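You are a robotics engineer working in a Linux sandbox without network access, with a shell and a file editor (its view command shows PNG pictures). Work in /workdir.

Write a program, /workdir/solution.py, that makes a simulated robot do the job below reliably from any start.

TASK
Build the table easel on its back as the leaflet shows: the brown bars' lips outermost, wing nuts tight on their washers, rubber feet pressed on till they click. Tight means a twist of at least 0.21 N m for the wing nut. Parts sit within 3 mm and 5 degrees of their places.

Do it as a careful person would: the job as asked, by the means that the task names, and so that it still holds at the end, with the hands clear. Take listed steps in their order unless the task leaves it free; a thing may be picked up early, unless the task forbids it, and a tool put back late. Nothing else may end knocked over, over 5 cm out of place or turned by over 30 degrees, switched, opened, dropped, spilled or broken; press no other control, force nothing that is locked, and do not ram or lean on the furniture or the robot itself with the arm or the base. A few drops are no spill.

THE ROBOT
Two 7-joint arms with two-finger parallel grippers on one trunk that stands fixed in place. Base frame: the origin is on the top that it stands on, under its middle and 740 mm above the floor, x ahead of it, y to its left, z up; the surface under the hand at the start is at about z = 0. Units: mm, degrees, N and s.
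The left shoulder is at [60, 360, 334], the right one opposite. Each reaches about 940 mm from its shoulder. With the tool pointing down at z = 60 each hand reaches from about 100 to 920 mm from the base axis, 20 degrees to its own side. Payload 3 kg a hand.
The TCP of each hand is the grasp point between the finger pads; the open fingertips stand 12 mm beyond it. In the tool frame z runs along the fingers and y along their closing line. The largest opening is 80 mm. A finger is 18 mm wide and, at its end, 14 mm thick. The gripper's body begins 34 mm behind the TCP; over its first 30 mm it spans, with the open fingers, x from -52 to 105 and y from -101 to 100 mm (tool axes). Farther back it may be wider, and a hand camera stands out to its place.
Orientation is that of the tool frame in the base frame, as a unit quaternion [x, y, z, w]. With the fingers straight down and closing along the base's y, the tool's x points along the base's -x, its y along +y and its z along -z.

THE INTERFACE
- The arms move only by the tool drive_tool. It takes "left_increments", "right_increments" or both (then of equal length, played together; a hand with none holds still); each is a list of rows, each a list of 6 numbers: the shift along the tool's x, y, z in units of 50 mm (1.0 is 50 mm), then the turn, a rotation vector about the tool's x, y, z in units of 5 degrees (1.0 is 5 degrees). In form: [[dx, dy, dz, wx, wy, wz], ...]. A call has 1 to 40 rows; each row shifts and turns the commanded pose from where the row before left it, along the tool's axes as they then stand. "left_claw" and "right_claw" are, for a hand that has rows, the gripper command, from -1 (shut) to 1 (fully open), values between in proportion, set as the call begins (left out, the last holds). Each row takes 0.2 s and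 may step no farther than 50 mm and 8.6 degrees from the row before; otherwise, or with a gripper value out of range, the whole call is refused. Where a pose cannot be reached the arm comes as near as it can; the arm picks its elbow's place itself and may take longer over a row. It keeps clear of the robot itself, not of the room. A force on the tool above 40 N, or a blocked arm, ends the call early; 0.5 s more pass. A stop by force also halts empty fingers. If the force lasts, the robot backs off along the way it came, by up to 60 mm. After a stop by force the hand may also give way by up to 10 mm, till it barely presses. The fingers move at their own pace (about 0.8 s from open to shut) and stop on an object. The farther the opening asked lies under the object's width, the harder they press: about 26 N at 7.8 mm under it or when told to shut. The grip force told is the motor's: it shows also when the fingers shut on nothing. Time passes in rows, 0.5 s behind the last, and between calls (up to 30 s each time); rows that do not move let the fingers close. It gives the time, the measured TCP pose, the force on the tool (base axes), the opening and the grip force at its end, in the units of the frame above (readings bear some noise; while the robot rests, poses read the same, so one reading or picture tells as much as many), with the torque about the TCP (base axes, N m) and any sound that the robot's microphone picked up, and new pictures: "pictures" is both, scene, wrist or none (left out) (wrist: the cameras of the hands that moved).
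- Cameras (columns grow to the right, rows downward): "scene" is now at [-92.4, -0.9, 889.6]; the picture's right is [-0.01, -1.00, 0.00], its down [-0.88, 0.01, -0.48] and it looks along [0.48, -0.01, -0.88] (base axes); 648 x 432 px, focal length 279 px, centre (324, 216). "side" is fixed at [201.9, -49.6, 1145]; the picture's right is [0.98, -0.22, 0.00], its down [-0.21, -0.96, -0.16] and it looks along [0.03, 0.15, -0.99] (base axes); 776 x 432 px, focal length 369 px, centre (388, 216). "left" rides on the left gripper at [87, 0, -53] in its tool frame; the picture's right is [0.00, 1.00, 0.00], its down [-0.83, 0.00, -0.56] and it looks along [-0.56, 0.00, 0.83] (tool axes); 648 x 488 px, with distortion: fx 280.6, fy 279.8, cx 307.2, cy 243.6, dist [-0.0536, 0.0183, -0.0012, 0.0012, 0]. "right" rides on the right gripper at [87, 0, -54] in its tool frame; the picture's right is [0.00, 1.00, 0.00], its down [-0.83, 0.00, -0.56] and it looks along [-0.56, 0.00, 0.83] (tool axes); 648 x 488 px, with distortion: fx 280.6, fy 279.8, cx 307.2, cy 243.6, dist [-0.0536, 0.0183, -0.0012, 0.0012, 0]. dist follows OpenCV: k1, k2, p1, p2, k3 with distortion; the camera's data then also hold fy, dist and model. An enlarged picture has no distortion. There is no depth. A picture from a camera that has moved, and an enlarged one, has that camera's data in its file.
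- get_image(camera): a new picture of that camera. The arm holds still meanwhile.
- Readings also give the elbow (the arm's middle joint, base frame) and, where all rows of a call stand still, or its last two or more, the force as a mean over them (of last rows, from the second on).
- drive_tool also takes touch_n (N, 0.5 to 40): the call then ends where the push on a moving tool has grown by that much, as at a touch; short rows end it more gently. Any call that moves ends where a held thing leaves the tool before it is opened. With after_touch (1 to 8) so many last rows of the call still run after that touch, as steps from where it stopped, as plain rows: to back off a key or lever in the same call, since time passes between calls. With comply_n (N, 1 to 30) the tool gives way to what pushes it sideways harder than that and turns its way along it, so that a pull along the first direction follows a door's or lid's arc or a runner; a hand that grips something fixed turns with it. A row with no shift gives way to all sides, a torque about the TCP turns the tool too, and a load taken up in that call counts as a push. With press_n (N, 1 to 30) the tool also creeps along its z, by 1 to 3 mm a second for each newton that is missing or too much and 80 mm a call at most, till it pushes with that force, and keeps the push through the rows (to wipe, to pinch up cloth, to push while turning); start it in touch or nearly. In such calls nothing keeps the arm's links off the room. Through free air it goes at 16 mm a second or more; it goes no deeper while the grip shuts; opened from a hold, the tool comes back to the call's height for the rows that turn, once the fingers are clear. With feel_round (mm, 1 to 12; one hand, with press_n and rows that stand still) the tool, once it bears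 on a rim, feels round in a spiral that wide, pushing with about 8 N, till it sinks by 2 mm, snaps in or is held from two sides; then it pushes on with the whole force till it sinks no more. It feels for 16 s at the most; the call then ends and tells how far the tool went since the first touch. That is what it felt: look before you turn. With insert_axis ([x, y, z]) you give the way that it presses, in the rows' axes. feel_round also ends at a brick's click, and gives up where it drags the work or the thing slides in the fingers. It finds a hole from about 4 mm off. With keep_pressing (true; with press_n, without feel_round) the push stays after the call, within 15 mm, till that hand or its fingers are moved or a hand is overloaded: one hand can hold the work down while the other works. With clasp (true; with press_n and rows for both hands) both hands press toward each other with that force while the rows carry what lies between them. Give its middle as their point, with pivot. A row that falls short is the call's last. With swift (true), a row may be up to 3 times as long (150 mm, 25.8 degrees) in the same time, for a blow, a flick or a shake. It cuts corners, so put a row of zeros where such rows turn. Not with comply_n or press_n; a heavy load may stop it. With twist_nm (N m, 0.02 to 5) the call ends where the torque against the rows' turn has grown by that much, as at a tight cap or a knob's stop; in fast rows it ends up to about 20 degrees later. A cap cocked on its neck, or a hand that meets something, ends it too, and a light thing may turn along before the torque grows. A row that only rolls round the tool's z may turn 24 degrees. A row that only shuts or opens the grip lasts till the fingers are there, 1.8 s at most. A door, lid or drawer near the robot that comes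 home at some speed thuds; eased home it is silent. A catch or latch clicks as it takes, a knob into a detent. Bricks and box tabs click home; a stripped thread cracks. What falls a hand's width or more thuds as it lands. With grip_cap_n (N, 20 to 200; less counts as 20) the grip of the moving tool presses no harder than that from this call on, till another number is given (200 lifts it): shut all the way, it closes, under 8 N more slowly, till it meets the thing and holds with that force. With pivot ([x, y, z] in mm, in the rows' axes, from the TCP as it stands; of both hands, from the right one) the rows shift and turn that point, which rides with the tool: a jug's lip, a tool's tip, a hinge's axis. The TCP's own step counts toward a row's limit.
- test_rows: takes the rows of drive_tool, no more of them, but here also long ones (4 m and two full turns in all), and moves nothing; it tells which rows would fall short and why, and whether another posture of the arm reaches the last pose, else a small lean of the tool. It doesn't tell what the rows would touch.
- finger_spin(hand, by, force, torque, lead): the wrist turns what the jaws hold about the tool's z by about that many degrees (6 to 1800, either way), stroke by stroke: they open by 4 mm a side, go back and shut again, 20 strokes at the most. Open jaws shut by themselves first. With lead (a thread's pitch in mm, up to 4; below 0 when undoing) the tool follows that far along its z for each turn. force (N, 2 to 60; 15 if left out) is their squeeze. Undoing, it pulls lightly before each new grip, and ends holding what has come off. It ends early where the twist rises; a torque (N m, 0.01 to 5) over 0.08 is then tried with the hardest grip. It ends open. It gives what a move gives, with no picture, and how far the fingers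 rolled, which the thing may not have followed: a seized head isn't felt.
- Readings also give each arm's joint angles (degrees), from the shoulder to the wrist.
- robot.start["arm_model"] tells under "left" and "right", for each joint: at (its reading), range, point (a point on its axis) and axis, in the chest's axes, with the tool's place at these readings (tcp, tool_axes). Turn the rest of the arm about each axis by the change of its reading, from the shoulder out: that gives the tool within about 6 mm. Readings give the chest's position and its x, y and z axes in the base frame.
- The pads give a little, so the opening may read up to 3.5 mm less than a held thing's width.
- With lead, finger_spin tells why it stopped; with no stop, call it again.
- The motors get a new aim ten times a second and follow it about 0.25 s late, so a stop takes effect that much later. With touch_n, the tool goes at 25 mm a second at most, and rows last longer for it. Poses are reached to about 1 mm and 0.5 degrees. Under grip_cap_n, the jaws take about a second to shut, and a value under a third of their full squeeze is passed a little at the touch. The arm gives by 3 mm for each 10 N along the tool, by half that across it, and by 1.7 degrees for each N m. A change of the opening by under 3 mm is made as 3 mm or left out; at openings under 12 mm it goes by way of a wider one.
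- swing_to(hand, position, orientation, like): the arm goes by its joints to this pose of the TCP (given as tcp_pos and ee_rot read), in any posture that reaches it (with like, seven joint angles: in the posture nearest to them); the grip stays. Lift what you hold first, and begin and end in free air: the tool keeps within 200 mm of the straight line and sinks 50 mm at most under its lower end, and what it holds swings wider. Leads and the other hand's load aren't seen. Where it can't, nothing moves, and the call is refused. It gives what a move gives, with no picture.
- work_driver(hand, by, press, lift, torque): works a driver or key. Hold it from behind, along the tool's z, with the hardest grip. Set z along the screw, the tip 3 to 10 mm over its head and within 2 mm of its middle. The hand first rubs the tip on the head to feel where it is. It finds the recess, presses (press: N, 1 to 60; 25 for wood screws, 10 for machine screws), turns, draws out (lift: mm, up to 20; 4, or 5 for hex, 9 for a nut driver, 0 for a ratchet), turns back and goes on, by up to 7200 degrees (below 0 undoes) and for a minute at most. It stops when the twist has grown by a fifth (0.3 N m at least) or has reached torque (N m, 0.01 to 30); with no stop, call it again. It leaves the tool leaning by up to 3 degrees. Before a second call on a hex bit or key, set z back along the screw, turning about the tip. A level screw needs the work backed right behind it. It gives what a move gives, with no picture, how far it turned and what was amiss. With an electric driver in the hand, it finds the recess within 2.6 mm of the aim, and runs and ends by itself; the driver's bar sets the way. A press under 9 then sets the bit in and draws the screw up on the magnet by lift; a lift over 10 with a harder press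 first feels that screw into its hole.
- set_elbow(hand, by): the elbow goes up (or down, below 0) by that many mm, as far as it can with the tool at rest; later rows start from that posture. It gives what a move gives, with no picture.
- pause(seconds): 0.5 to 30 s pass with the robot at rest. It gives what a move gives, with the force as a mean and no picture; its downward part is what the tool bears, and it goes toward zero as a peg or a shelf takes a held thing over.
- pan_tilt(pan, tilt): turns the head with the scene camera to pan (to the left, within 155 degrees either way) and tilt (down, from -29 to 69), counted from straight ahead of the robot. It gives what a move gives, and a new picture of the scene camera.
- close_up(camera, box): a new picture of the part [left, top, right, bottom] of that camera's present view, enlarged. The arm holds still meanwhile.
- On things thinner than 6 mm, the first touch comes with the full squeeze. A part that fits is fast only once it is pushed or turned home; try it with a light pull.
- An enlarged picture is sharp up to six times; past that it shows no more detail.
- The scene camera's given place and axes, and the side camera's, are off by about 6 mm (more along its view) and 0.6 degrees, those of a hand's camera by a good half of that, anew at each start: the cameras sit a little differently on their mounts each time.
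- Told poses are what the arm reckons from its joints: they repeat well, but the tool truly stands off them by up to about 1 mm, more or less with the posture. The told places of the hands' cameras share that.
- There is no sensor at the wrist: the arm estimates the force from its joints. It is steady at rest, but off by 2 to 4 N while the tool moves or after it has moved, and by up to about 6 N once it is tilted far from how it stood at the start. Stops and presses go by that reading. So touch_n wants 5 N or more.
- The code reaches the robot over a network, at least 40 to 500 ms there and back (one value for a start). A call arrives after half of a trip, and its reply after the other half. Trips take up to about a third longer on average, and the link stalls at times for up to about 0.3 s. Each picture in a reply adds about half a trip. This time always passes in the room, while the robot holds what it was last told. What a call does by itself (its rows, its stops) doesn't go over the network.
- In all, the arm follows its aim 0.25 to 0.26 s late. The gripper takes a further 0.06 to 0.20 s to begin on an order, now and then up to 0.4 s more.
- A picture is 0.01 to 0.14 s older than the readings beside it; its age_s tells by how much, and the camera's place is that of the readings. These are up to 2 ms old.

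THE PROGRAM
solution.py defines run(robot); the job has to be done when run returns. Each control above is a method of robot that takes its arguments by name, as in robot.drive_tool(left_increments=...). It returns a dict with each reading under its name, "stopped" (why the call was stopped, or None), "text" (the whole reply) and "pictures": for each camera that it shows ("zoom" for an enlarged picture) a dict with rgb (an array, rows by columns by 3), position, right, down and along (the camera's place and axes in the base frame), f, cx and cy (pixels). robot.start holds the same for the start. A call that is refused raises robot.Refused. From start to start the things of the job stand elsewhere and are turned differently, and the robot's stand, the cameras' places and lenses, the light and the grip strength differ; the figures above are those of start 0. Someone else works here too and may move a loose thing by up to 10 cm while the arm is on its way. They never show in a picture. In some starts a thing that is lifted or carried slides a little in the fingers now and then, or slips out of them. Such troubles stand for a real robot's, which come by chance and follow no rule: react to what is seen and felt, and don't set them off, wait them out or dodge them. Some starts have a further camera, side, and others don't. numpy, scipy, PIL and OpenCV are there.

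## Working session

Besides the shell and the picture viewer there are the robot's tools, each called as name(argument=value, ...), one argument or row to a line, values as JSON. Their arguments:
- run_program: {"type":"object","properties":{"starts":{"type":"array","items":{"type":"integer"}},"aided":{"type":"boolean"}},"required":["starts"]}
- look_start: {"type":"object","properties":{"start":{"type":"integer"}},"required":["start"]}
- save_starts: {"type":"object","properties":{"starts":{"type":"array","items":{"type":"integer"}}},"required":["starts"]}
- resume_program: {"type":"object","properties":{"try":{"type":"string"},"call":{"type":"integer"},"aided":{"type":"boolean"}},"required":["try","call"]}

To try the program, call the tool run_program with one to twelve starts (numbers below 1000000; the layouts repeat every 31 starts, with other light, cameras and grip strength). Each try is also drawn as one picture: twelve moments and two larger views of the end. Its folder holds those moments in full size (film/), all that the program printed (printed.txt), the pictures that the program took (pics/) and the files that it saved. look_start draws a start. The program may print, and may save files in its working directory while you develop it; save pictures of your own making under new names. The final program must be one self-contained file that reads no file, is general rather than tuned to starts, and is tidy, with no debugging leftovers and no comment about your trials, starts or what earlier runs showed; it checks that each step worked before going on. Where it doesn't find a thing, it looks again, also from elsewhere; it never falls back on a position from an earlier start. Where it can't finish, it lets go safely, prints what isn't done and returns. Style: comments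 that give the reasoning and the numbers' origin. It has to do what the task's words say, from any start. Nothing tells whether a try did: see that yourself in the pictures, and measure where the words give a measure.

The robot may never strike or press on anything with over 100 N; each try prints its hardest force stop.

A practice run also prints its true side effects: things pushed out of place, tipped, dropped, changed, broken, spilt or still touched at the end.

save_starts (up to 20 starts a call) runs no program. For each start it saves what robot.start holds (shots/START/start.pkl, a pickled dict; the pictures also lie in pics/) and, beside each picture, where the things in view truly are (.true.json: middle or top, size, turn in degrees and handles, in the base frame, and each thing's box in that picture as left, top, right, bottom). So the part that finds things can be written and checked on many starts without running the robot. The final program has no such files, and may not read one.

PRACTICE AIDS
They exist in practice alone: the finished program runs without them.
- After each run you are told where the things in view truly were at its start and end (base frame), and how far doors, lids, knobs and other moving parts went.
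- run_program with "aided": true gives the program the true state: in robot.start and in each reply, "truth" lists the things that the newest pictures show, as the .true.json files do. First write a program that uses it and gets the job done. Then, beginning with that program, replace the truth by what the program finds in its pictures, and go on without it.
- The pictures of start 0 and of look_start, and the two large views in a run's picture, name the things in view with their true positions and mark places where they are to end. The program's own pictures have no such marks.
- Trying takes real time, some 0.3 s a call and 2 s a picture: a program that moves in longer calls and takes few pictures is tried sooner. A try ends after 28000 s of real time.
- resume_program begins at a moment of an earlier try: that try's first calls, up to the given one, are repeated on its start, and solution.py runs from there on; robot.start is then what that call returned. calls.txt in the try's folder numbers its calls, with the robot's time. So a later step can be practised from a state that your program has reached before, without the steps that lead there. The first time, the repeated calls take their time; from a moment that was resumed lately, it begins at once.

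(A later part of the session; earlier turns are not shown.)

```bash
cd /workdir && cat src/j_job.py; cat dry.py; cat t23.py; cat t9.py; cat ex/log.py
```

```text
# ---------------------------------------------------------------- the job

def label(hand, load):
    """A key that is the same where a part sits alike in the same hand."""
    return hand, None if load is None else (load.T.round(1) + 0.0).tobytes()


def plain_offers(kind):
    """As Job.offers, for a part that has first been set down where it is easily taken."""
    return [list(itertools.product(HANDS, sample_loads(kind)))]


class Job(Handler):
    def __init__(self, robot):
        link = Link(robot)
        super().__init__(link, Bench(link))
        self.done = 0           # how many of the steps are
        self.tries = 0          # how often the next one has failed

    def find(self, kind):
        """The loose parts of a kind, the surest first; if none is known, the whole table is looked over again."""
        if not self.bench.of_kind(kind):
            self.bench.survey()
        parts = self.bench.of_kind(kind)
        if not parts:
            raise Trouble(f"no {kind} is to be seen")
        return [part for part in parts if part.sure] or sorted(parts, key=lambda part: -part.score)

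    @property
    def frame(self):
        return self.find("frame")[0]

    def site(self, index=None, F=None, without=()):
        """The room as it will be at a step, with the easel at F."""
        index, F = self.done if index is None else index, self.frame.T if F is None else F
        used_up = {step.kind for step in STEPS[self.done:index + 1]} - {step.kind for step in STEPS[index + 1:]}
        loose = self.bench.space(*without, *[part for part in self.bench.parts if part.kind in used_up | {"frame"}])
        return Site(F, loose, loose.plus(easel(index).at(F)))

    def offers(self, kind):
        """For each loose part of a kind, the plainest ways in which it can sit in a hand, as (hand, load)."""
        step, space, found = next(step for step in STEPS if step.kind == kind), self.bench.space(self.frame), []
        for part in self.find(kind) if self.bench.of_kind(kind) else ():
            picks = {}
            for pick in self.picks(part, lambda hand, load: step.suits(load) and label(hand, load) not in picks, space):
                picks[label(pick.plan.hand, part.at(pick.grasp.held))] = pick
                if len(picks) == 5:
                    break
            found.append([(pick.plan.hand, part.at(pick.grasp.held)) for pick in picks.values()
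                          if pick.cost < min(pick.cost for pick in picks.values()) + 2.5] or plain_offers(kind)[0])
        return found or plain_offers(kind)

    def lasts(self, F, most, limit, offers, quorum):
        """How many of the coming steps, up to most, can be done with the easel at F and no more awkwardly than limit.

        quorum is all or any: with which of the parts that are on offer a step has to be possible.
        """
        def able(hand, load):
            if label(hand, load) not in known:
                way = step.way(site, hand, load)
                known[label(hand, load)] = way and max(plan.cost for plan in way if plan) < limit
            return known[label(hand, load)]

        for count, step in enumerate(STEPS[self.done:self.done + most]):
            site, known = self.site(self.done + count, F), {}
            if not quorum(any(itertools.starmap(able, offer)) for offer in offers(step.kind)):
                return count
        return most

    def workplaces(self):
        """Free poses for the easel, from the middle of the strip that both arms reach outward."""
        space, shape, yaw_now = self.bench.space(self.frame), easel(self.done), heading(self.frame.T[:, 0])
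        outline = np.vstack([shape.cloud[::3] * (1, 1, 0) + step for step in lathe([(12, 0)], sides=4)])
        spots = sorted(itertools.product(range(200, 480, 25), range(-600, 440, 40), range(0, 360, 30)),
                       key=lambda s: abs(s[0] - 305) / 60 + abs(s[1]) / 100 + abs(wrap(s[2] - yaw_now)) / 200)
        # The finished easel must leave room for a hand at each small part that still has to be taken up.
        middle = shift(350)
        finished = Space().plus(easel(len(STEPS)).at(middle), 6)
        tools = [[pick.grasp.tool for pick in itertools.islice(self.picks(part, space=space), 8)]
                 for part in self.bench.parts if part.kind in ("washer", "nut", "foot")]
        for x, y, yaw in spots:
            T = flat(x, y, 0, yaw)
            if (space.headroom(T, outline)[0] >= 0 and self.bench.on_table(carry(T, outline))
                    and all(any(finished.takes(middle @ inv(T) @ raised(tool, 1), 30) for tool in some) for some in tools if some)):
                yield T

    def make_room(self, stuck):
        """Move the easel, if the work is stuck or cannot go on where it lies, to where the most steps can be done."""
        step, left, now = STEPS[self.done], len(STEPS) - self.done, self.frame.T
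        stage = sum(other.stage == step.stage for other in STEPS[self.done:])
        # Before a stage begins all of it should be possible; later the next step will do.
        wanted = stage if STEPS[self.done - 1].stage != step.stage else 1
        offers = lru_cache(None)(self.offers)
        here = self.lasts(now, wanted, 5, offers, all if step.kind == "washer" else any)
        if here == wanted and not stuck:
            return
        least = 0 if stuck else here
        for limit, *terms in ((2.5, offers, all), (4.5, offers, any), (MOST_AWKWARD, offers, any), (MOST_AWKWARD, plain_offers, any)):
            places, best = [], least
            for F in itertools.islice(self.workplaces(), 400):
                count = self.lasts(F, left, limit, *terms) if norm(untwist(inv(now) @ F)) > 25 else 0
                if count > max(best - 2, least):
                    # It will be set down a few mm off, and that must not matter.
                    for off in (4, -4):
                        count = self.lasts(shift(off, off) @ F, count, limit + 1, *terms)
                    places += [(count, F)] * (count > least)
                    best = max(best, count)
                if best >= min(left, stage + 6) or sum(count >= stage for count, _ in places) > 5:
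                    break
            if self.move(self.frame, [F for _, F in sorted(places, key=lambda place: -place[0])]) or here:
                return
        raise Trouble("no place was found for the easel")

    def whim(self):
        """A random addition to a plan's cost, so that a step that keeps failing is tried in other ways."""
        return CHANCE.random() * 2 * max(self.tries - 1, 0)

    def deliveries(self, step, part):
        """(pick, way) for the picks after which the same hand can do the step."""
        site, ways = self.site(without=[part]), {}

        def way(hand, load):
            if label(hand, load) not in ways:
                ways[label(hand, load)] = step.way(site, hand, load)
            return ways[label(hand, load)]

        return ((pick, way(pick.plan.hand, part.at(pick.grasp.held))) for pick in self.picks(part, way))

    def fetch(self, step):
        """Take up a part for the step, and give the way to do it. A part that lies badly is first set down better."""
        for _ in range(3):
            goal = carry(self.frame.T, np.mean(next(iter(step.adds.values()))[0][0], 0))
            parts = sorted(self.find(step.kind), key=lambda part: norm(part.middle - goal))
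            for part in parts:
                options = list(itertools.islice(self.deliveries(step, part), 4))
                if options:
                    pick, way = min(options, key=lambda o: o[0].cost + o[1].plan.cost + self.whim())
                    note("fetch", step.name, pick.plan.hand, part.middle, "costs %.1f %.1f %.1f" % (pick.grasp.cost, pick.plan.cost, way.plan.cost))  #DBG
                    self.take(pick)
                    return way
            if not any(self.move(part, itertools.islice(self.free_poses(part, (goal + part.middle) / 2 + (80, 0, 0)), 600),
                                 lambda T: any(self.deliveries(step, part.at(T)))) for part in parts):
                self.make_room(True)
        raise Trouble(f"no {step.kind} could be reached")

    def recover(self, trouble):
        """Get both hands empty and up, and look again where things may have changed."""
        for arm in self.arms.values():
            arm.aim, arm.anchored = arm.pose, False
            if arm.load is None and arm.aim[2, 3] < LOW:
                arm.let_go(8)
            if arm.aim[2, 3] < LOW + 14:
                with suppress(Trouble):     # as far as it gets will do
                    arm.go(at_least(arm.aim, LOW + 14), step=10)
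        for arm in self.arms.values():
            if arm.load is not None:
                self.put_aside(arm)
        if trouble.point is not None:
            self.bench.search(trouble.point)

    def do(self, step):
        self.make_room(self.tries == 4)     # a step that has failed so often is tried in another place
        if step.kind:
            way = self.fetch(step)
        else:
            ways = [step.way(self.site(), hand, None) for hand in HANDS]
            way = min(filter(None, ways), key=lambda way: way.plan.cost + way.holder.cost + self.whim())
        step.carry_out(self, way)
        self.done += 1
        self.frame.shape = self.bench.shapes["frame"] = easel(self.done)

    def build(self):
        """Do the steps in order. Each gets eight tries; gives the trouble that stopped the work, if one did."""
        trouble = None
        while self.done < len(STEPS) and self.tries < 8:
            try:
                if trouble:
                    self.recover(trouble)
                if self.bench.table is None:
                    self.bench.survey()
                note("STEP", STEPS[self.done].name)  #DBG
                self.do(STEPS[self.done])
                trouble, self.tries = None, 0
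            except Trouble as caught:
                note("TROUBLE", caught)  #DBG
                trouble, self.tries = caught, self.tries + 1
        return trouble

    def stand_back(self):
        for action in (lambda: self.recover(Trouble("")), *[lambda a=arm: a.park(self.bench.space()) for arm in self.arms.values()]):
            try:
                action()
            except Trouble as trouble:
                print(f"While standing back, {trouble}.")


def run(robot):
    job = Job(robot)
    trouble = job.build()
    job.stand_back()
    if trouble:
        print(f"Stopped because {trouble}. Not done:", ", ".join(step.name for step in STEPS[job.done:]))
    else:
        print("The easel is built.")
    note("RESULT", job.done, len(STEPS), trouble)  #DBG
import dbg,sys,lay,traceback
from dbg import *
EV=[]
def nt(*a,level=1):
    if a[0] in('fetch','move','TROUBLE'): EV.append(a)
dbg.note=nt
class Fake:
    class Refused(Exception): pass
    def __init__(s):
        s.q={h:parked_posture(h) for h in HANDS}; s.o={h:80. for h in HANDS}; s.start=s.reply(); s.start['pictures']={h:None for h in HANDS}; s.n=dict(rows=0,swing=0)
    def reply(s,text=''):
        r=dict(stopped=None,text=text)
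        for h in HANDS:
            T=link_frames(h,s.q[h])[0,7]; r.update({h+'_tcp_pos':T[:3,3],h+'_ee_rot':Rotation.from_matrix(T[:3,:3]).as_quat(),h+'_joint angles':(s.q[h]-ZERO[h])*SIGN[h],h+'_opening':s.o[h]})
        return r
    def pause(s,**k): return s.reply()
    def drive_tool(s,**k):
        h='left' if 'left_increments' in k else 'right'; T=link_frames(h,s.q[h])[0,7]; P=[]
        for r in k[h+'_increments']: T=T@twist(np.array(r)*(50,50,50,5,5,5)); P.append(T)
        p=glide(h,s.q[h],P+[T,T]); s.n['rows']+=len(P)
        if h+'_claw' in k: s.o[h]=max((k[h+'_claw']+1)*40,15)
        if ((p[-1]<RANGE[:,0])|(p[-1]>RANGE[:,1])).any():
            EV.append(('TROUBLE','limit %s %s'%(s.q[h].round(),p[-2].round()))); q=s.q[h]
            for B in P:
                Q=solve_arm(h,B)
                if not len(Q) or abs(Q-q).max(1).min()>40: s.q[h]=q; return s.reply('out of reach')
                q=Q[abs(Q-q).max(1).argmin()]
            p=[q]
        s.q[h]=p[-1]; return s.reply()
    def swing_to(s,hand,like,**k): s.q[hand]=np.array(like)*SIGN[hand]+ZERO[hand]; s.n['swing']+=1; return s.reply()
Bench.locate=lambda *a: None
Bench.search=lambda *a: None
def close_on(self,arm,tool,width): arm.go(tool); arm.grip(0)
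Handler.close_on=close_on
def simple(self,job,way):
    arm=job.arms[way.plan.hand]
    if isinstance(self,Tighten):
        h=job.hold(job.frame,way.holder); plan=next(iter(self.strokes(job.site(),arm.hand,h.q)),None)
        if not plan: raise Trouble('no room to turn')
        arm.travel(job.bench.space(),plan); arm.go(*plan.poses[1:]); h.let_go(); h.rise(56); EV.append(('fetch','T',arm.hand,0,'%.1f %.1f'%(plan.cost,way.holder.cost))); return
    arm.travel(job.bench.space(),way.plan)
    if way.holder: arm.anchored=True; h=job.hold(job.frame,way.holder)
    arm.go(*way.plan.poses[1:]); arm.let_go(); arm.rise(55)
    if way.holder: h.let_go(); h.rise(56)
for c in (Lay,Thread,Tighten,Press): c.carry_out=simple
def surveyed(i):
    for f in sorted(glob.glob('runs/*/views.pkl'),reverse=True):
        if int(f.split('start')[1].split('/')[0])%31==i and int(f[5:8])>=28:
            e=pickle.load(open(f,'rb'))['extra']
            if e: return [Part(k,SHAPES[k],T,sc) for k,T,sc in e['parts']],Space(e['heights'].repeat(4,0).repeat(4,1),e['tall']),e['table'].repeat(4,0).repeat(4,1)
def setup(i):
    r=Fake(); job=Job(r); s=surveyed(i)
    job.bench.parts,job.bench.room,job.bench.table=s or (*scene(i),np.ones(MAP_SIZE,np.uint8)); job.bench.survey=lambda: None
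    return r,job
def scene(i):
    tr=lay.truth(i); parts=[]; tall=[np.array([(-1,0,0,710.)])]
    for t in tr:
        k=t['name'].split()[-1]; c=np.array(t['centre']); yaw=t['yaw']
        if k=='leaflet': tall.append(ConvexHull(carry(flat(*c[:2],0,yaw+90 if np.cos(np.radians(yaw+90))>0 else yaw-90)@shift(-96.5),TENT)).equations)
        if k not in KIND: continue
        r=np.eye(4)
        if k=='nut' and t['tilt']>30: r=RESTS[k][1 if t['tilt']>80 else 2]
        if k=='foot' and t['tilt']>30: r=RESTS[k][1]
        if k=='leg': yaw-=0
        z={'washer':17,'board':0}.get(k,9 if k in('nut','foot') and c[2]>15 else 0)
        parts.append(Part(k,SHAPES[k],flat(*c[:2],z,yaw+180*(k=='ledge'))@SHAPES[k].resting(r)))
    W=[p for p in parts if p.kind=='washer']; parts=[p for p in parts if p.kind!='board']
    if len(W)<4: W=[Part('washer',SHAPES['washer'],flat(242,y,17,90)) for y in(-92,-144,-196,-248)]; parts=[p for p in parts if p.kind!='washer']+W; EV.append(('madeup',))
    m=np.mean([w.T[:3,3] for w in W],0); parts.append(Part('board',SHAPES['board'],flat(*m[:2],0,heading(W[0].T[:,0])+180)@shift(0,48)))
    for k,n in(('nut',4),('foot',2)):
        for j in range(n-sum(p.kind==k for p in parts)): parts.append(Part(k,SHAPES[k],flat(420+40*j,m[1]-200-50*(k=='nut'),0))); EV.append(('madeup',))
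    if len(tall)==1: tall.append(ConvexHull(carry(flat(485,max([m[1]+250]+[p.middle[1]+270 for p in parts if p.middle[0]>440 and p.kind in('nut','bar','foot','ledge') and p.middle[1]<m[1]+250])),TENT)).equations)
    my=[p for p in parts if p.kind=='mast'][0].middle[1]
    room=Space(None,tall).plus([np.array(block(215,320,my+45,my+200,0,22))]+[lathe([(75,0),(75,60)],shift(45,y)) for y in(360,-360)])
    return parts,room
if __name__=='__main__':
  for i in map(int,sys.argv[1:]):
    EV.clear(); t0=time.time(); r,job=setup(i)
    try: tr=job.build(); job.stand_back()
    except Exception: tr=' '.join(traceback.format_exc().splitlines()[-3:])
    print(i,'done',job.done,tr,'cpu %.0f'%(time.time()-t0),r.n,' '.join({'fetch':lambda a:a[2][0]+('' if max(map(float,a[4].replace("costs","").split()[-2:]))<4 else "!"),'move':lambda a:'[%s %s %d,%d,%d]'%(a[1],a[2][0],*a[3][:2],a[4]),'TROUBLE':lambda a:'<%s>'%a[1],'madeup':lambda a:'?'}[a[0]](a) for a in EV),flush=True)
# which parts have no pick, in every surveyed layout
from dry import *
for i in range(31):
    if not surveyed(i): continue
    r,job=setup(i); out=[]
    for part in job.bench.parts:
        if part.kind=='board' or not part.sure: continue
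        small=part.kind in('washer','nut','foot')
        gone=[p for p in job.bench.parts if p is not part and (p.kind in WOOD and small or p.kind in STICKS and part.kind in STICKS and STICKS.index(p.kind)<STICKS.index(part.kind))]
        P=list(itertools.islice(job.picks(part,space=job.bench.space(*gone)),6)); best=min([p.plan.cost for p in P],default=99)
        if best>4: out.append('%s%s h%d %s'%(part.kind,part.middle[:2].round().astype(int),heading(part.T[:,0]),'NONE' if not P else '%.1f'%best))
    print(i,'; '.join(out),flush=True)
from t4 import *
r,job=setup(int(sys.argv[1])); kind=sys.argv[2]
job.bench.parts=[p for p in job.bench.parts if p.kind not in('mast','leg','ledge','bar') or p.kind==kind]; space=job.bench.space()
for part in job.bench.of_kind(kind):
    P=list(job.picks(part)); print(part.middle.round(),round(heading(part.T[:,0])),len(P),[(p.plan.hand[0],round(np.degrees(np.arcsin(p.grasp.tool[2,0]))),round(float(p.plan.cost),1)) for p in P[:4]])
    if len(P)<2:
      for g in grasps(part):
        if g.opening-g.width<10: continue
        hr=space.headroom(raised(g.tool,1),hand_points(round(g.opening)))[0]; s=''
        for h in HANDS:
            q=solve_arm(h,g.tool)
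            if not len(q): s+=' '+h[0]+'-'; continue
            q=q[awkwardness(q).argsort()]; a=space.admits(h,q); s+=' %s%.1f%s'%(h[0],awkwardness(q[0]),why(space,h,q[:1]))+('(%.1f)'%awkwardness(q[a][0]) if a.any() else '')
        print('    yaw %d tilt %d room %d'%(heading(g.tool[:,1])+90,np.degrees(np.arcsin(g.tool[2,0])),hr),s)

import pickle,time,traceback
np.set_printoptions(precision=2,suppress=True,linewidth=200)
LOG=open('log.txt','w'); VIEWS=[]; STATE=dict(n=0,t=0,truth=[],level=1)
def note(*a,level=1):
    if level<=STATE['level']: print('%d %.0f'%(STATE['n'],STATE['t']),*a,file=LOG,flush=True)
def tag(view,name,**k):
    VIEWS.append(dict(name=name,n=view.n,tool=view.tool,T=view.T,opening=view.opening,mat=view.mat,f=view.f,centre=view.centre,hiders=list(view.hiders),known=view.known,blob=view.blob,**k))
_init=View.__init__
def _new(self,*a): _init(self,*a); self.n=STATE['n']
View.__init__=_new
class Spy:
    def __init__(s,r): s.r=r; s.start=r.start; s.Refused=r.Refused; s.f=open('spy.txt','w'); STATE['truth']+=r.start.get('truth',[])
    def __getattr__(s,name):
        def f(**k):
            short={a:('%dx'%len(b) if 'increments' in a else np.round(b,2).tolist() if isinstance(b,(list,float)) else b) for a,b in k.items()}
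            try: r=getattr(s.r,name)(**k)
            except s.r.Refused as e:
                STATE['n']+=1; print(STATE['n'],name,short,'REFUSED',e,file=s.f,flush=True); raise
            STATE['n']+=1; STATE['t']=r.get('t',STATE['t']); STATE['truth']+=r.get('truth',[])
            h=[h for h in HANDS if any(h in str(x) for x in list(k)+[k.get('hand'),k.get('camera')])]
            extra=[l for l in r['text'].split('\n') if not l.startswith(('left_','right_','t:','chest','head pan'))]
            print(STATE['n'],'%.1f'%STATE['t'],name,short,*['| %s p%s F%s M%s o%s q%s'%(x[0],r.get(x+'_tcp_pos'),r.get(x+'_force'),r.get(x+'_wrist_torque'),r.get(x+'_opening'),np.round(r.get(x+'_joint angles',[])).astype(int).tolist()) for x in h],' / '.join(extra)[:400] if name!='close_up' else '',file=s.f,flush=True)
            return r
        return f
_sv=Bench.survey
def _survey(self):
    _sv(self)
    if 'extra' not in STATE: STATE['extra']=dict(parts=[(p.kind,p.T.copy(),p.score) for p in self.parts],heights=self.room.heights[::4,::4].copy(),tall=self.room.tall,table=self.table[::4,::4].copy())
Bench.survey=_survey
_run=globals().get('run')
def run(robot):
    t=time.process_time()
    try: (globals().get('main') or _run)(Spy(robot))
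    except Exception: note(traceback.format_exc())
    note('END cpu %.0f'%(time.process_time()-t))
    pickle.dump(dict(views=VIEWS,truth=STATE['truth'],extra=STATE.get('extra')),open('views.pkl','wb')); print('\n'*3000)
```

```bash
cd /workdir && cat src/d_view.py; cat t4.py; cat dbg.py; cat mp.py; cat ed.py; cat sp; cat sh.py
```

```text
# ---------------------------------------------------------------- pictures

def ramp(value, low, high):
    return np.clip((value - low) / (high - low), 0, 1)


def disc(radius):
    return cv2.getStructuringElement(cv2.MORPH_ELLIPSE, (2 * int(radius) + 1,) * 2)


def stencil(shape, outlines, grow=0):
    """A mask with the hull of each set of (row, column) points filled in."""
    mask = np.zeros(shape, np.uint8)
    for points in outlines:
        hull = cv2.convexHull((np.clip(points[:, ::-1], -1e4, 1e4) * 8).round().astype(np.int32))
        cv2.fillConvexPoly(mask, hull, 1, shift=3)
    return cv2.dilate(mask, disc(grow)) if grow else mask


def sample(image, pixels):
    grid = np.asarray(pixels, np.float32).reshape(len(pixels), -1, 2)
    found = cv2.remap(np.asarray(image, np.float32), grid, None, cv2.INTER_LINEAR, borderMode=cv2.BORDER_REPLICATE)
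    return found.reshape(np.shape(pixels)[:-1] + image.shape[2:])


def tints(rgb):
    """Red and blue against green, as logarithms, so that shade does not change them."""
    log = np.log(rgb + 8.0)
    return log[..., 0] - log[..., 1], log[..., 2] - log[..., 1], log[..., 1]


def mat_colour(rgb):
    """The tints of the green mat in this camera: the yardstick for its colour cast."""
    red, blue, light = tints(cv2.blur(rgb, (5, 5)).astype(np.float32))
    green = (red + blue < -0.15) & (red < -0.04) & (blue < 0.03)
    if green.mean() < 0.03:
        return None
    return np.array([np.median(tint[green]) for tint in (red, blue, light)])


MOUNT = shift(86.65, 0, -53) @ turn("y", -34.18) @ turn("z", 90)       # where a hand's camera is told to sit


class View:
    """An enlarged picture from a hand's camera, with the camera's pose and the hand that hides part of it."""

    def __init__(self, picture, tcp, opening, mount, mat, load):
        self.rgb = picture["rgb"][..., :3].astype(np.float32)
        self.size = np.array(self.rgb.shape[1::-1])
        # The camera's data count from a pixel's corner, OpenCV from its middle.
        self.f, self.centre = picture["f"], np.array([picture["cx"], picture["cy"]]) - 0.5
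        # The camera's axes are given in more digits than the tool's; its place strays from the tool's by 1 mm.
        self.tool = shift(*tcp)
        axes = np.c_[picture["right"], picture["down"], picture["along"]]
        self.tool[:3, :3] = Rotation.from_matrix(axes @ MOUNT[:3, :3].T).as_matrix()
        self.T, self.opening, self.mat = self.tool @ mount, opening, mat
        self.hide(load)
        self.known, self.blob = [], None    # what else is known to lie there; points on the table that outline what is sought
        self.inked = lru_cache(None)(lambda name: self.ink(cv2.GaussianBlur(self.rgb, (0, 0), 0.8), name))

    def hide(self, load):
        """Say what the hand holds, if that counts as in the way."""
        self.hiders = [carry(self.tool, solid) for solid in hand_solids(self.opening) + (load.solids if load else [])]

    def project(self, points):
        p = carry(inv(self.T), points)
        return p[..., :2] / np.maximum(p[..., 2:], 1) * self.f + self.centre

    def ground(self, pixels, z):
        """Where the rays through these pixels meet the level z."""
        slope = (np.asarray(pixels, float) - self.centre) / self.f
        rays = np.concatenate([slope, np.ones_like(slope[..., :1])], -1) @ self.T[:3, :3].T
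        return self.T[:3, 3] + rays * (z - self.T[2, 3]) / np.minimum(rays[..., 2:], -1e-3)

    def inside(self, pixels, margin=2):
        return ((pixels >= margin) & (pixels <= self.size - 1 - margin)).all(-1)

    def ink(self, rgb, name):
        """How surely (0 to 1) each colour is of this kind, judged against the mat's."""
        red, blue, light = (tint - base for tint, base in zip(tints(rgb), self.mat))
        warmth = red - blue
        if name in ("wood", "brass"):       # both have far more red than blue, but brass is yellower
            yellow = ramp(-red - blue, -0.12, 0.08)
            return ramp(warmth, 0.25, 0.45) * (yellow if name == "brass" else 1 - yellow)
        if name == "warm":                  # brass from afar, blurred with the blue board
            return ramp(warmth, 0.1, 0.3)
        if name == "mat":
            return ramp(-red, -0.2, -0.1) * ramp(-abs(blue), -0.25, -0.15)
        if name == "board":
            return ramp(-warmth, 0.2, 0.35)
        if name == "black":
            return ramp(red, 0.06, 0.16) * ramp(-abs(warmth - 0.05), -0.32, -0.2) * ramp(-light, 0.1, 0.35)
        # Steel is neutral, and brighter than the mat unless it mirrors the hand; "grey" allows for that.
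        neutral = ramp(red, 0.02, 0.12) * ramp(-abs(warmth), -0.32, -0.2)
        return neutral * (ramp(light, -0.1, 0.15) if name == "steel" else ramp(light, -0.9, -0.6))

    def paint(self, solids, grow=0):
        """The mask of these convex solids (corners in the base frame)."""
        return stencil(self.size[::-1], [self.project(corners)[:, ::-1] for corners in solids], grow)


def hidden(eye, points, faces):
    """Which points lie behind or within the convex solid with these faces, as seen from eye."""
    at_eye = faces[:, :3] @ eye + faces[:, 3]
    rate = (points - eye) @ faces[:, :3].T
    with np.errstate(divide="ignore", invalid="ignore"):
        crossing = -at_eye / rate
    enters = np.where(rate < 0, crossing, 0).max(1)
    leaves = np.where(rate > 0, crossing, 1).min(1)
    return np.minimum(leaves, 1) > enters


def find_edges(view, shape, T, reach):
    """Look across each visible edge of the shape at T, up to reach mm either way.

    Gives the numbers of the shape's points, the pixels where their edges were found, the edges' normals in the
    picture, the mm for each pixel there, and a weight from 0 to 1 for each find.
    """
    eye = carry(inv(T), view.T[:3, 3])
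    sight = eye - shape.point
    front_a, front_b = (sight * shape.face_a).sum(1) > 0, (sight * shape.face_b).sum(1) > 0
    ring = shape.solid < 0
    # Besides the outline, a flat top shows against its own flanks, which get less light.
    crease = shape.brim & front_a & front_b
    keep = np.flatnonzero(np.where(ring, front_a, front_a != front_b) | crease)
    points = carry(T, shape.point[keep])
    pixels = view.project(points)
    scale = carry(inv(view.T), points)[:, 2] / view.f
    seen = view.inside(pixels, 4) & (scale > 0)
    for index, faces in enumerate(shape.faces):
        own = (shape.solid[keep] == index) | (ring[keep] & (index == 0))
        seen &= own | ~hidden(eye, shape.point[keep], faces + (0, 0, 0, -0.15))
    for corners in view.hiders:
        seen &= ~hidden(view.T[:3, 3], points, ConvexHull(corners).equations)
    keep, points, pixels, scale = keep[seen], points[seen], pixels[seen], scale[seen]
    if len(keep) < 3:
        return keep[:0], pixels[:0], pixels[:0], scale[:0], scale[:0]
    along = view.project(points + 0.1 * shape.along[keep] @ T[:3, :3].T) - pixels
    along /= norm(along)[:, None] + 1e-9
    normal = along[:, ::-1] * (1, -1)
    level = (ring | shape.brim)[keep]
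    outward = np.where(level[:, None], shape.face_b[keep], shape.face_a[keep] + shape.face_b[keep])
    outward = view.project(points + 0.1 * outward @ T[:3, :3].T) - pixels
    normal *= np.sign((normal * outward).sum(1) + 1e-12)[:, None]

    stride = np.maximum(reach / scale / 12, 0.6)[:, None]
    steps = np.arange(-15, 16)
    lines = pixels[:, None] + (steps * stride)[..., None] * normal[:, None]
    profile = sum(sample(view.rgb, lines + k * (stride * along)[:, None]) for k in (-1.2, 0, 1.2)) / 3
    before, after = profile[:, :-6], profile[:, 6:]
    contrast = norm(profile[:, 4:-2] - profile[:, 2:-4]) / (norm(profile[:, 3:-3]) + 60)
    # The part's own colour should end at its edge; a hole is darker than what surrounds it.
    darker = np.log((before.sum(-1) + 30) / (after.sum(-1) + 30))
    right_way = np.full(contrast.shape, 0.5)
    for ink in set(shape.ink[keep]) - {"rim"}:
        rows = shape.ink[keep] == ink
        if ink == "hole":
            right_way[rows] = ramp(np.where(ring[keep][rows, None], darker[rows], -darker[rows]), 0, 0.3)
        elif ink == "pale":
            right_way[rows] = view.ink(before[rows], "wood") * np.maximum(ramp(darker[rows], 0, 0.3), 1 - view.ink(after[rows], "wood"))
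        else:
            own = view.ink(before[rows], ink)
            ends = np.maximum(own - view.ink(after[rows], ink), 0) * ~crease[keep][rows, None]
            right_way[rows] = np.maximum(ends, own * ramp(darker[rows], 0, 0.4) * shape.brim[keep][rows, None])
    distance = abs(steps[3:-3]) * stride * scale[:, None] / np.maximum(reach, 1.5 * scale[:, None])
    merit = np.sqrt(contrast) * (0.1 + right_way) * np.exp(-distance ** 2 / 2) * (distance <= 1.01)
    rows = np.arange(len(keep))
    best = np.clip(merit.argmax(1), 1, merit.shape[1] - 2)
    for _ in range(2):
        best = np.clip(best - 1 + contrast[rows[:, None], best[:, None] + (-1, 0, 1)].argmax(1), 1, merit.shape[1] - 2)
    low, mid, high = (contrast[rows, best + k] for k in (-1, 0, 1))
    offset = steps[3:-3][best] + np.clip((high - low) / np.maximum(2 * (2 * mid - low - high), 1e-6), -0.5, 0.5)
    weight = ramp(mid, 0.015, 0.06) * (0.1 + 0.9 * ramp(right_way[rows, best], 0, 0.5))
    return keep, pixels + offset[:, None] * stride * normal, normal, scale, weight


ON_TABLE = np.array([30, 30, 0, 0, 0, 30.0])


def fit(view, shape, T, give=ON_TABLE, reaches=(5, 3, 1.5, 0.8), axes=np.eye(3)):
    """Move the shape from T till its edges lie on the picture's.

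    give: how far it may be off along and about the axes (mm, degrees; 0 holds it).
    Gives the pose, and the share of its visible edges that were found in place.
    """
    start, change = T, np.zeros(6)
    pivot = shift(*T[:3, 3])
    pivot[:3, :3] = axes

    def moved(v):
        return pivot @ twist(v) @ inv(pivot) @ start

    for reach in reaches:
        seen, found, normal, scale, weight = find_edges(view, shape, T, reach)
        if len(seen) < 8:
            return T, 0.0

        def miss(v):
            return ((view.project(carry(moved(v), shape.point[seen])) - found) * normal).sum(1) * scale

        error = miss(change)
        slope = np.stack([(miss(change + 0.01 * unit) - error) / 0.01 * size if size else 0 * error
                          for unit, size in zip(np.eye(6), give)], 1)
        now = np.divide(change, give, out=np.zeros(6), where=np.array(give) > 0)
        step = np.zeros(6)
        for width in (1.0, 0.6, 0.4, 0.4):
            # Neighbouring edge points err alike, so each counts as uncertain by 0.4 mm.
            trust = weight / (1 + ((error + slope @ step) / np.maximum(width * reach / 2, scale / 2)) ** 2) ** 2 / 0.4 ** 2
            step = -np.linalg.solve((slope.T * trust) @ slope + np.eye(6), (slope.T * trust) @ error + now)
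        change = change + step * give
        T = moved(change)
    in_place = ramp(weight, 0, 0.6) * (abs(error + slope @ step) < np.maximum(0.6, 1.1 * scale))
    # A stick's long sides fit wherever it is along its length, so its ends and holes have to fit as well.
    across = shape.slender & (abs(shape.along[seen, 0]) < 0.75)
    return T, float(min(in_place.mean(), in_place[across].mean() + 0.15 if across.sum() > 5 else 1))


# Straight edges of the pad at +y that its camera sees, as (one end, other end, way out of the pad), with
# y counted from the gripping face: two borders with the finger's white shell, and the pad's two ends.
PAD_EDGES = np.array([[(8.6, 9.65, 9), (9, 9.5, -4), (0, 1, 0)], [(7, 8.1, -5.7), (-7, 8.1, -5.7), (0, 1, 0)],
                      [(7.9, 2, 10.67), (7.9, 6.5, 10.67), (0, 0, 1)], [(-8.8, 2, -5.17), (-8.8, 6, -5.25), (0, 0, -1)]])


def seat_camera(views):
    """How a hand's camera truly sits, from pictures of its own pads; and the share of their edges found."""
    def edges(view):
        lines = PAD_EDGES + np.outer((1, 1, 0), (0, view.opening / 2, 0))
        a, b, out = np.concatenate([lines, lines * (1, -1, 1)]).repeat(8, 0).transpose(1, 0, 2)
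        points = a + (b - a) * np.resize(np.linspace(0, 1, 8), len(a))[:, None]
        return [carry(inv(MOUNT), p) for p in (points, points + 0.01 * (b - a), points + out)]

    def pixels(view, points):
        return points[..., :2] / points[..., 2:] * view.f + view.centre

    # First the shift that has dark within the edges and light beyond them.
    ticks = np.arange(-9, 9.1, 0.75)
    trials = np.array(list(itertools.product(ticks, ticks, 2 * ticks)))
    points, _, out = (p[::2] - trials[:, None] for p in edges(views[0]))
    light = np.log(views[0].rgb.sum(-1) + 30)
    step = sample(light, pixels(views[0], out)) - sample(light, pixels(views[0], 2 * points - out))
    change = np.r_[trials[np.minimum(step, 0.6).mean(1).argmax()], 0, 0, 0]
    for reach in (2, 1.2, 0.8):
        finds, weights = [], []
        for view in views:
            points = edges(view)
            at, along, out = (pixels(view, carry(inv(twist(change)), p)) for p in points)
            normal = (along - at)[:, ::-1] * (1, -1) / norm(along - at)[:, None]
            normal *= np.sign((normal * (out - at)).sum(1))[:, None]
            scale = points[0][:, 2:] / view.f
            steps = np.linspace(-reach, reach, 25) / scale
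            profile = sample(view.rgb, at[:, None] + steps[..., None] * normal[:, None]).sum(-1)
            rise = ndimage.gaussian_filter1d(profile, 1.2, order=1, mode="nearest")
            peak = np.maximum(rise - 0.6 * rise.max(1, keepdims=True), 1e-9)
            found = at + ((peak * steps).sum(1) / peak.sum(1))[:, None] * normal
            finds.append((view, points[0], found, normal * scale))
            weights.append(ramp(rise.max(1) * 12 / reach, 20, 60) * view.inside(at, 5))

        def misses(v):
            return np.array([((pixels(view, carry(inv(twist(v)), points)) - found) * normal).sum(1)
                             for view, points, found, normal in finds])

        # The camera may be off by several mm but only 0.25 degrees; an edge point is sure to 0.25 mm.
        change = least_squares(lambda v: np.r_[(misses(v) * weights).ravel() / 0.25, v / (9, 9, 9, 0.25, 0.25, 0.25)],
                               change, loss="soft_l1").x
    return MOUNT @ twist(change), float(np.mean((abs(misses(change)) < 0.25) & (np.array(weights) > 0.3)))


def slide(image, inside, beside, blind=0):
    """Where the mask inside best covers the image's ink while the mask beside stays off it: score, cell.

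    A blind cell counts as a fair match on both sides, so that what is seen decides.
    """
    within, around = image * (1 - blind) + 0.6 * blind, image * (1 - blind) + 0.05 * blind
    kernel = np.dstack([inside / max(inside.sum(), 1), beside / -max(float(beside.sum()), 1)])
    scores = cv2.matchTemplate(np.dstack([within, around]).astype(np.float32), kernel.astype(np.float32), cv2.TM_CCORR)
    return float(scores.max()), np.array(np.unravel_index(scores.argmax(), scores.shape))


def spot(view, shape, poses, reach):
    """Slide the shape's outline, in each pose, up to reach mm over the table. Gives (score, pose) for each."""
    level = carry(poses[0], shape.corners)[:, 2].mean()
    shadows = np.array([view.ground(view.project(carry(T, shape.corners)), level)[:, :2] for T in poses])
    low, high = shadows.min((0, 1)), shadows.max((0, 1))
    cell = max((high - low).max() / 80, reach / 100)
    size, spare = ((high - low) / cell).astype(int) + 10, int(reach / cell)
    grid = np.dstack([*np.indices(size + 2 * spare) - 5 - spare, np.zeros(size + 2 * spare)]) * cell + (*low, level)
    pixels = view.project(grid)
    width = (int(np.clip(np.median(norm(pixels[1:] - pixels[:-1])), 1, 15)),) * 2
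    image = sample(cv2.blur(view.inked(shape.colour), width), pixels)
    blind = (~view.inside(pixels) | (sample(view.paint(view.hiders), pixels) > 0)).astype(np.float32)
    if shape.colour == "wood":      # an end may lie under the robot's white plinth, behind a leaflet or on other wood
        blind = np.maximum(blind, sample(np.maximum(cv2.blur(view.inked("steel"), width), view.paint(view.known)), pixels))
    if view.blob is not None:       # a neighbour of the same colour counts for less
        image *= 0.55 + 0.45 * stencil(image.shape, [(view.blob[:, :2] - grid[0, 0, :2]) / cell], 4 / cell)
    found = []
    for T, shadow in zip(poses, shadows):
        inside = stencil(size, np.split((shadow - low) / cell + 5, np.cumsum([len(s) for s in shape.solids])[:-1]))
        score, at = slide(image, inside, cv2.dilate(inside, disc(3)) - inside, blind)
        found.append((score, shift(*(at - spare) * cell) @ T))
    return found


def bedded(shape, T, beds):
    """A stick's pose once it has settled on the map of heights beds, where its middle is lowest."""
    way = flat(*carry(T, shape.middle)[:2], 0, heading(T[:, 0]))
    x = np.linspace(-1, 1, 60) * (shape.radius - 8)
    under = beds.height(carry(way, np.outer(x, (1, 0, 0))))
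    rise, pitch = min(((under + np.tan(np.radians(pitch)) * x).max() + abs(pitch) / 100, pitch) for pitch in np.arange(-20, 20.1, 0.5))
    return way @ shift(z=rise) @ turn("y", pitch) @ shape.resting(turn("x", roll_of(T)))


def refine(view, shape, T, give):
    """As fit, from a rough pose; a stick is tried from three places along its length, and may lean if it is off the mat."""
    size = min(shape.radius / 8, 5)
    if shape.slender and carry(T, shape.middle)[2] > carry(shape.resting(turn("x", roll_of(T))), shape.middle)[2] + 1:
        give = give + (0, 0, 2, 1, 1, 0)
    return max((fit(view, shape, T @ shift(x), give, (size, size * 0.6, size * 0.4, 0.7))
                for x in ((0, -6, 6) if shape.slender else (0,))), key=lambda fitted: fitted[1])


Sighting = namedtuple("Sighting", "score kind T")


def identify(view, shapes, point, reach, beds):
    """Which of the shapes (by kind) best explains the picture near point (on what it rests on), and how it lies.

    The score is 1 for a flawless match.
    """
    best = Sighting(0, None, None)
    for rank, (kind, shape) in itertools.product(range(4), shapes.items()):
        if rank >= len(RESTS[kind]) or (rank and kind in WOOD and best.score > 0.76):
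            continue
        rest = shape.resting(RESTS[kind][rank])
        round_ = kind in ("washer", "foot") and lean(rest) % 180 < 1
        yaws = np.arange(0, 360, 360 if round_ else 3 if shape.radius > 40 else 10)
        found = spot(view, shape, [flat(*point, yaw) @ rest for yaw in yaws], reach)
        scores = np.array([score for score, _ in found])
        # Many parts have nearly the same outline end for end; their edges and holes decide.
        for index in {scores.argmax(), (scores - (abs(wrap(yaws - yaws[scores.argmax()])) < 150)).argmax()}:
            outline, T = found[index]
            if outline > max(0.35, 2 * best.score - 1):
                for _ in range(2 * shape.slender):
                    if abs(bedded(shape, T, beds) - T).max() > 0.5:
                        outline, T = spot(view, shape, [bedded(shape, T, beds)], 20)[0]
                T, support = refine(view, shape, T, ON_TABLE * (1, 1, 1, 1, 1, not round_))
                note("   try", kind, round(lean(rest)), "%.2f %.2f" % (outline, support), level=2)  #DBG
                best = max(best, Sighting((outline + support) / 2, kind, T), key=lambda s: s.score)
    return best


CLUE_INKS = {"board": "board", "wood": "wood", "brass": "warm", "black": "black", "grey": "steel"}


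def clues(view, known):
    """Blobs of a part's colour on the mat or the board, other than these solids: (colour, mask), largest first."""
    masked = view.paint(known, 3) | view.paint(view.hiders, 4)
    ground = np.maximum(view.inked("mat"), view.inked("board"))
    found = []
    for ink in CLUE_INKS:
        mask = cv2.morphologyEx((view.inked(CLUE_INKS[ink]) > 0.5) * (1 - masked), cv2.MORPH_OPEN, disc(1))
        labels, _ = ndimage.label(mask, np.ones((3, 3)))
        for index in np.flatnonzero(np.bincount(labels.ravel())[1:] >= 14) + 1:
            blob = (labels == index).astype(np.uint8)
            around = (cv2.dilate(blob, disc(5)) > cv2.dilate(blob, disc(2))) & (masked == 0)
            if around.any() and ground[around].mean() > 0.55:
                found.append((ink, blob))
    return sorted(found, key=lambda clue: -int(clue[1].sum()))
from dry import *
def why(space,hand,path,beside=None):
    a=space.admits(hand,path,beside)
    if a.all(): return 'ok'
    q=path[np.argmin(a)][None]; b=arm_balls(link_frames(hand,q)); R=BALL_AT[:,3]; o=arm_balls(link_frames(OTHER[hand],parked_posture(OTHER[hand]) if beside is None else beside)); mv=BALL_LINK>1; L=(BALL_LINK>1)&(BALL_LINK<7)
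    if ((q<RANGE[:,0])|(q>RANGE[:,1])).any(): return 'range'
    d=dict(self=gap(b[:,BALL_LINK>3],R[BALL_LINK>3],b[:,BALL_LINK<2],R[BALL_LINK<2])[0]-15,fix=gap(b[:,mv],R[mv],FIXED[:,:3],FIXED[:,3])[0]-12,other=gap(b[:,mv],R[mv],o,R)[0]-38,tall=(space.off_tall(b[:,L])-R[L]).min()-12,low=(b[:,L,2]-R[L]-space.height(b[:,L])).min()-15)
    return ''.join('%s%.0f'%kv for kv in d.items() if kv[1]<=0)
if __name__=='__main__':
  r=Fake(); job=Job(r); job.bench.parts,job.bench.room=scene(int(sys.argv[1])); job.bench.table=np.ones(MAP_SIZE,np.uint8); job.bench.survey=lambda: None
  job.bench.parts=[p for p in job.bench.parts if p.kind in('frame','board','foot')]
  F=flat(310,60,0,90)
  for index,hand in((13,'right'),(14,'right'),(15,'left'),(16,'left')):
    step,site=STEPS[index],job.site(index,F); S=step.strokes(site,hand); print(index,[(round(heading(p.poses[0][:,0])),round(p.cost,1)) for p in S])
    if not S: continue
    plan=S[0]; h=OTHER[hand]; out=[]
    for tilt,sp,yaw in itertools.product((0,-36,36),step.spots,(0,180)):
        tool=site.F@sp@pinch((0,0),-1,yaw,tilt)
        if not site.space.takes(tool,34): out.append('takes%.0f'%site.space.headroom(tool,hand_points(34))[0]); continue
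        q=solve_arm(h,tool)
        if not len(q): out.append('noik'); continue
        q=q[awkwardness(q).argmin()]; out.append('%.1f %s %s'%(awkwardness(q),why(site.space,h,q[None],plan.path[-1]),why(site.space,hand,plan.path,q)))
    print('   ',' | '.join(out))
import pickle,glob,json,os,time
exec(''.join(open(f).read() for f in sorted(glob.glob('src/*.py'))))
np.set_printoptions(precision=2,suppress=True,linewidth=200)
def overlay(view,items,k=1,reach=1.0):
    im=cv2.resize(view.rgb.astype(np.uint8)[...,::-1].copy(),None,fx=k,fy=k,interpolation=cv2.INTER_CUBIC)
    for shape,T in items:
        P,found,n,sc,w=find_edges(view,shape,T,reach); P=shape.point[P]
        for p,f,ww in zip(view.project(carry(T,P)),found,w):
            cv2.circle(im,tuple(((p+.5)*k*8-4).astype(int)),8,(0,0,255) if ww>.3 else (255,0,255),-1,cv2.LINE_AA,3)
    return im
def grid(ims,cols,out='pics/a.png',w=None):
    if w: ims=[cv2.resize(i,(w,w*3//4),interpolation=cv2.INTER_AREA) for i in ims]
    ims=list(ims)
    while len(ims)%cols: ims.append(ims[0]*0)
    cv2.imwrite(out,np.vstack([np.hstack(ims[i:i+cols]) for i in range(0,len(ims),cols)]))


LEVEL=1
def note(*a,level=1):
    if level<=LEVEL: print(*a)
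def tag(*a,**k): pass
@lru_cache(None)
def pic_index(folder):
    calls=[l.split() for l in open(folder+'/calls.txt')]; ns=[int(c[0]) for c in calls if c[3]=='close_up']
    return dict(zip(ns,sorted(glob.glob(folder+'/pics/*_zoom.png'),key=lambda f:int(os.path.basename(f).split('_')[0]))))
def pic_of(d,folder):
    return pic_index(folder)[d['n']]
KIND={'frame':'frame','leg':'leg','mast':'mast','ledge':'ledge','bar':'bar','washer':'washer','nut':'nut','foot':'foot','board':'board'}
def true_parts(s):
    import lay
    return [(t['name'].split()[-1],np.array(t['centre']),t['yaw'],t['tilt']) for t in lay.truth(s%31) if t['name'].split()[-1] in KIND]
def view_of(d,folder):
    v=View.__new__(View); v.rgb=cv2.imread(pic_of(d,folder))[...,::-1].astype(np.float32); v.size=np.array(v.rgb.shape[1::-1])
    for k in ('tool','T','opening','mat','f','centre'): setattr(v,k,d[k])
    v.hiders=[carry(v.tool,s) for s in hand_solids(v.opening)]; v.inked=lru_cache(None)(lambda name: v.ink(cv2.GaussianBlur(v.rgb,(0,0),0.8),name)); v.d=d; v.hiders=d.get('hiders',v.hiders); v.known=d.get('known',[]); v.blob=d.get('blob')
    return v
def load(run,s):
    folder='runs/%03d_start%d'%(run,s); c=pickle.load(open(folder+'/views.pkl','rb')); c['folder']=folder; return c
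def old_views(s):
    c=pickle.load(open(f'runs/023_start{s}/cap.pkl','rb')); FX=pickle.load(open('seat023.pkl','rb')); out=[]
    for d in c['survey']:
        T=d['told']; pic=dict(rgb=d['rgb'],f=d['f'][0],cx=d['centre'][0]+.5,cy=d['centre'][1]+.5,right=T[:3,0],down=T[:3,1],along=T[:3,2])
        v=View(pic,d['tool'][:3,3],d['opening'],MOUNT@FX[s,d['hand']],None); v.who=d['hand']; out.append(v)
    for v in out: v.mat=mat_colour([u for u in out if u.who==v.who][-1].rgb)
    return out
from dbg import *
import sys,lay
ims=[]
for d in sys.argv[1:]:
    e=pickle.load(open(d+'/views.pkl','rb'))['extra']; i=int(d.split('start')[1])%31
    H=e['heights']; g=np.dstack([*np.indices(H.shape)])*4+MAP_CORNER; P=np.dstack([g,np.full(H.shape,5)])
    im=np.zeros(H.shape+(3,),np.uint8); im[e['table']>0]=(40,90,40); im[H>0]=np.dstack([80+H//2]*3)[H>0]
    im[Space(None,e['tall']).off_tall(P)<0]//=2; im[...,0][Space(None,e['tall']).off_tall(P)<0]+=110
    px=lambda p:(np.array(p)[...,:2]-MAP_CORNER)[...,::-1]/4
    for k,T,s in e['parts']:
        for so in SHAPES[k].at(T): cv2.polylines(im,[cv2.convexHull(px(so).astype(np.int32))],True,(0,220,255) if s>SURE else (255,0,255))
    for t in lay.truth(i):
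        if 'leaflet' in t['name']: cv2.circle(im,tuple(px(t['centre']).astype(int)),4,(255,255,255),-1)
    im=np.ascontiguousarray(im[::-1,::-1][10:,50:-40]); cv2.putText(im,d[-3:]+' L%d'%i,(2,12),0,.45,(255,255,255)); ims.append(im)
while len(ims)%3: ims.append(ims[0]*0)
cv2.imwrite('pics/a.png',np.vstack([np.hstack(ims[j:j+3]) for j in range(0,len(ims),3)]))
def sub(p,*pairs):
    p='src/'+p if '/' not in p else p
    s=open(p).read()
    for a,b in zip(pairs[::2],pairs[1::2]):
        assert s.count(a)==1,(p,a,s.count(a)); s=s.replace(a,b)
    open(p,'w').write(s)
def cut(p,a,b,new):
    p='src/'+p if '/' not in p else p
    s=open(p).read(); assert s.count(a)==1,(a,s.count(a)); i=s.index(a); j=s.index(b,i) if b else len(s); open(p,'w').write(s[:i]+new+s[j:])
#!/bin/bash
# sp RUN START from to [width]
awk -v a=$3 -v b=$4 '$1>=a && $1<=b' runs/$1_start$2/spy.txt | sed -e "s/_increments//; s/drive_tool //; s/'//g; s/the commanded pose is now the measured one//; s/[a-z]* joints allow a turn about the tools z of: \[[^]]*\]//; s/, /,/g; s/\.0\([],]\)/\1/g" | cut -c1-${5:-230}
# python sh.py RUN START n1 n2 ... : tagged views with the fitted edges (red) ; -0 prefix shows the expected pose
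from dbg import *
import sys
c=load(int(sys.argv[1]),int(sys.argv[2])); ims=[]
for a in sys.argv[3:]:
    if a.startswith('w='): continue
    n=int(a.strip('er')); D=[d for d in c['views'] if d['n']==n]; d=D[0]; v=view_of(d,c['folder']); items=[]
    for d in D:
        if 'kind' in d and 'r' not in a:
            T=d['T0'] if 'e' in a or d['T1'] is None else d['T1']
            sh=SHAPES[d['kind']] if d['kind']!='frame' else [easel(k) for k in range(20) if len(easel(k).solids)==d['count']][0]
            items.append((sh,T))
    im=overlay(v,items); cv2.putText(im,'%s %s %.2f'%(a,d['name'],d.get('score',0)),(8,28),0,.9,(0,255,255),2); ims.append(im)
w=[int(a[2:]) for a in sys.argv if a.startswith('w=')]
grid(ims,min(len(ims),3 if len(ims)!=4 else 2),w=w[0] if w else 480)
```

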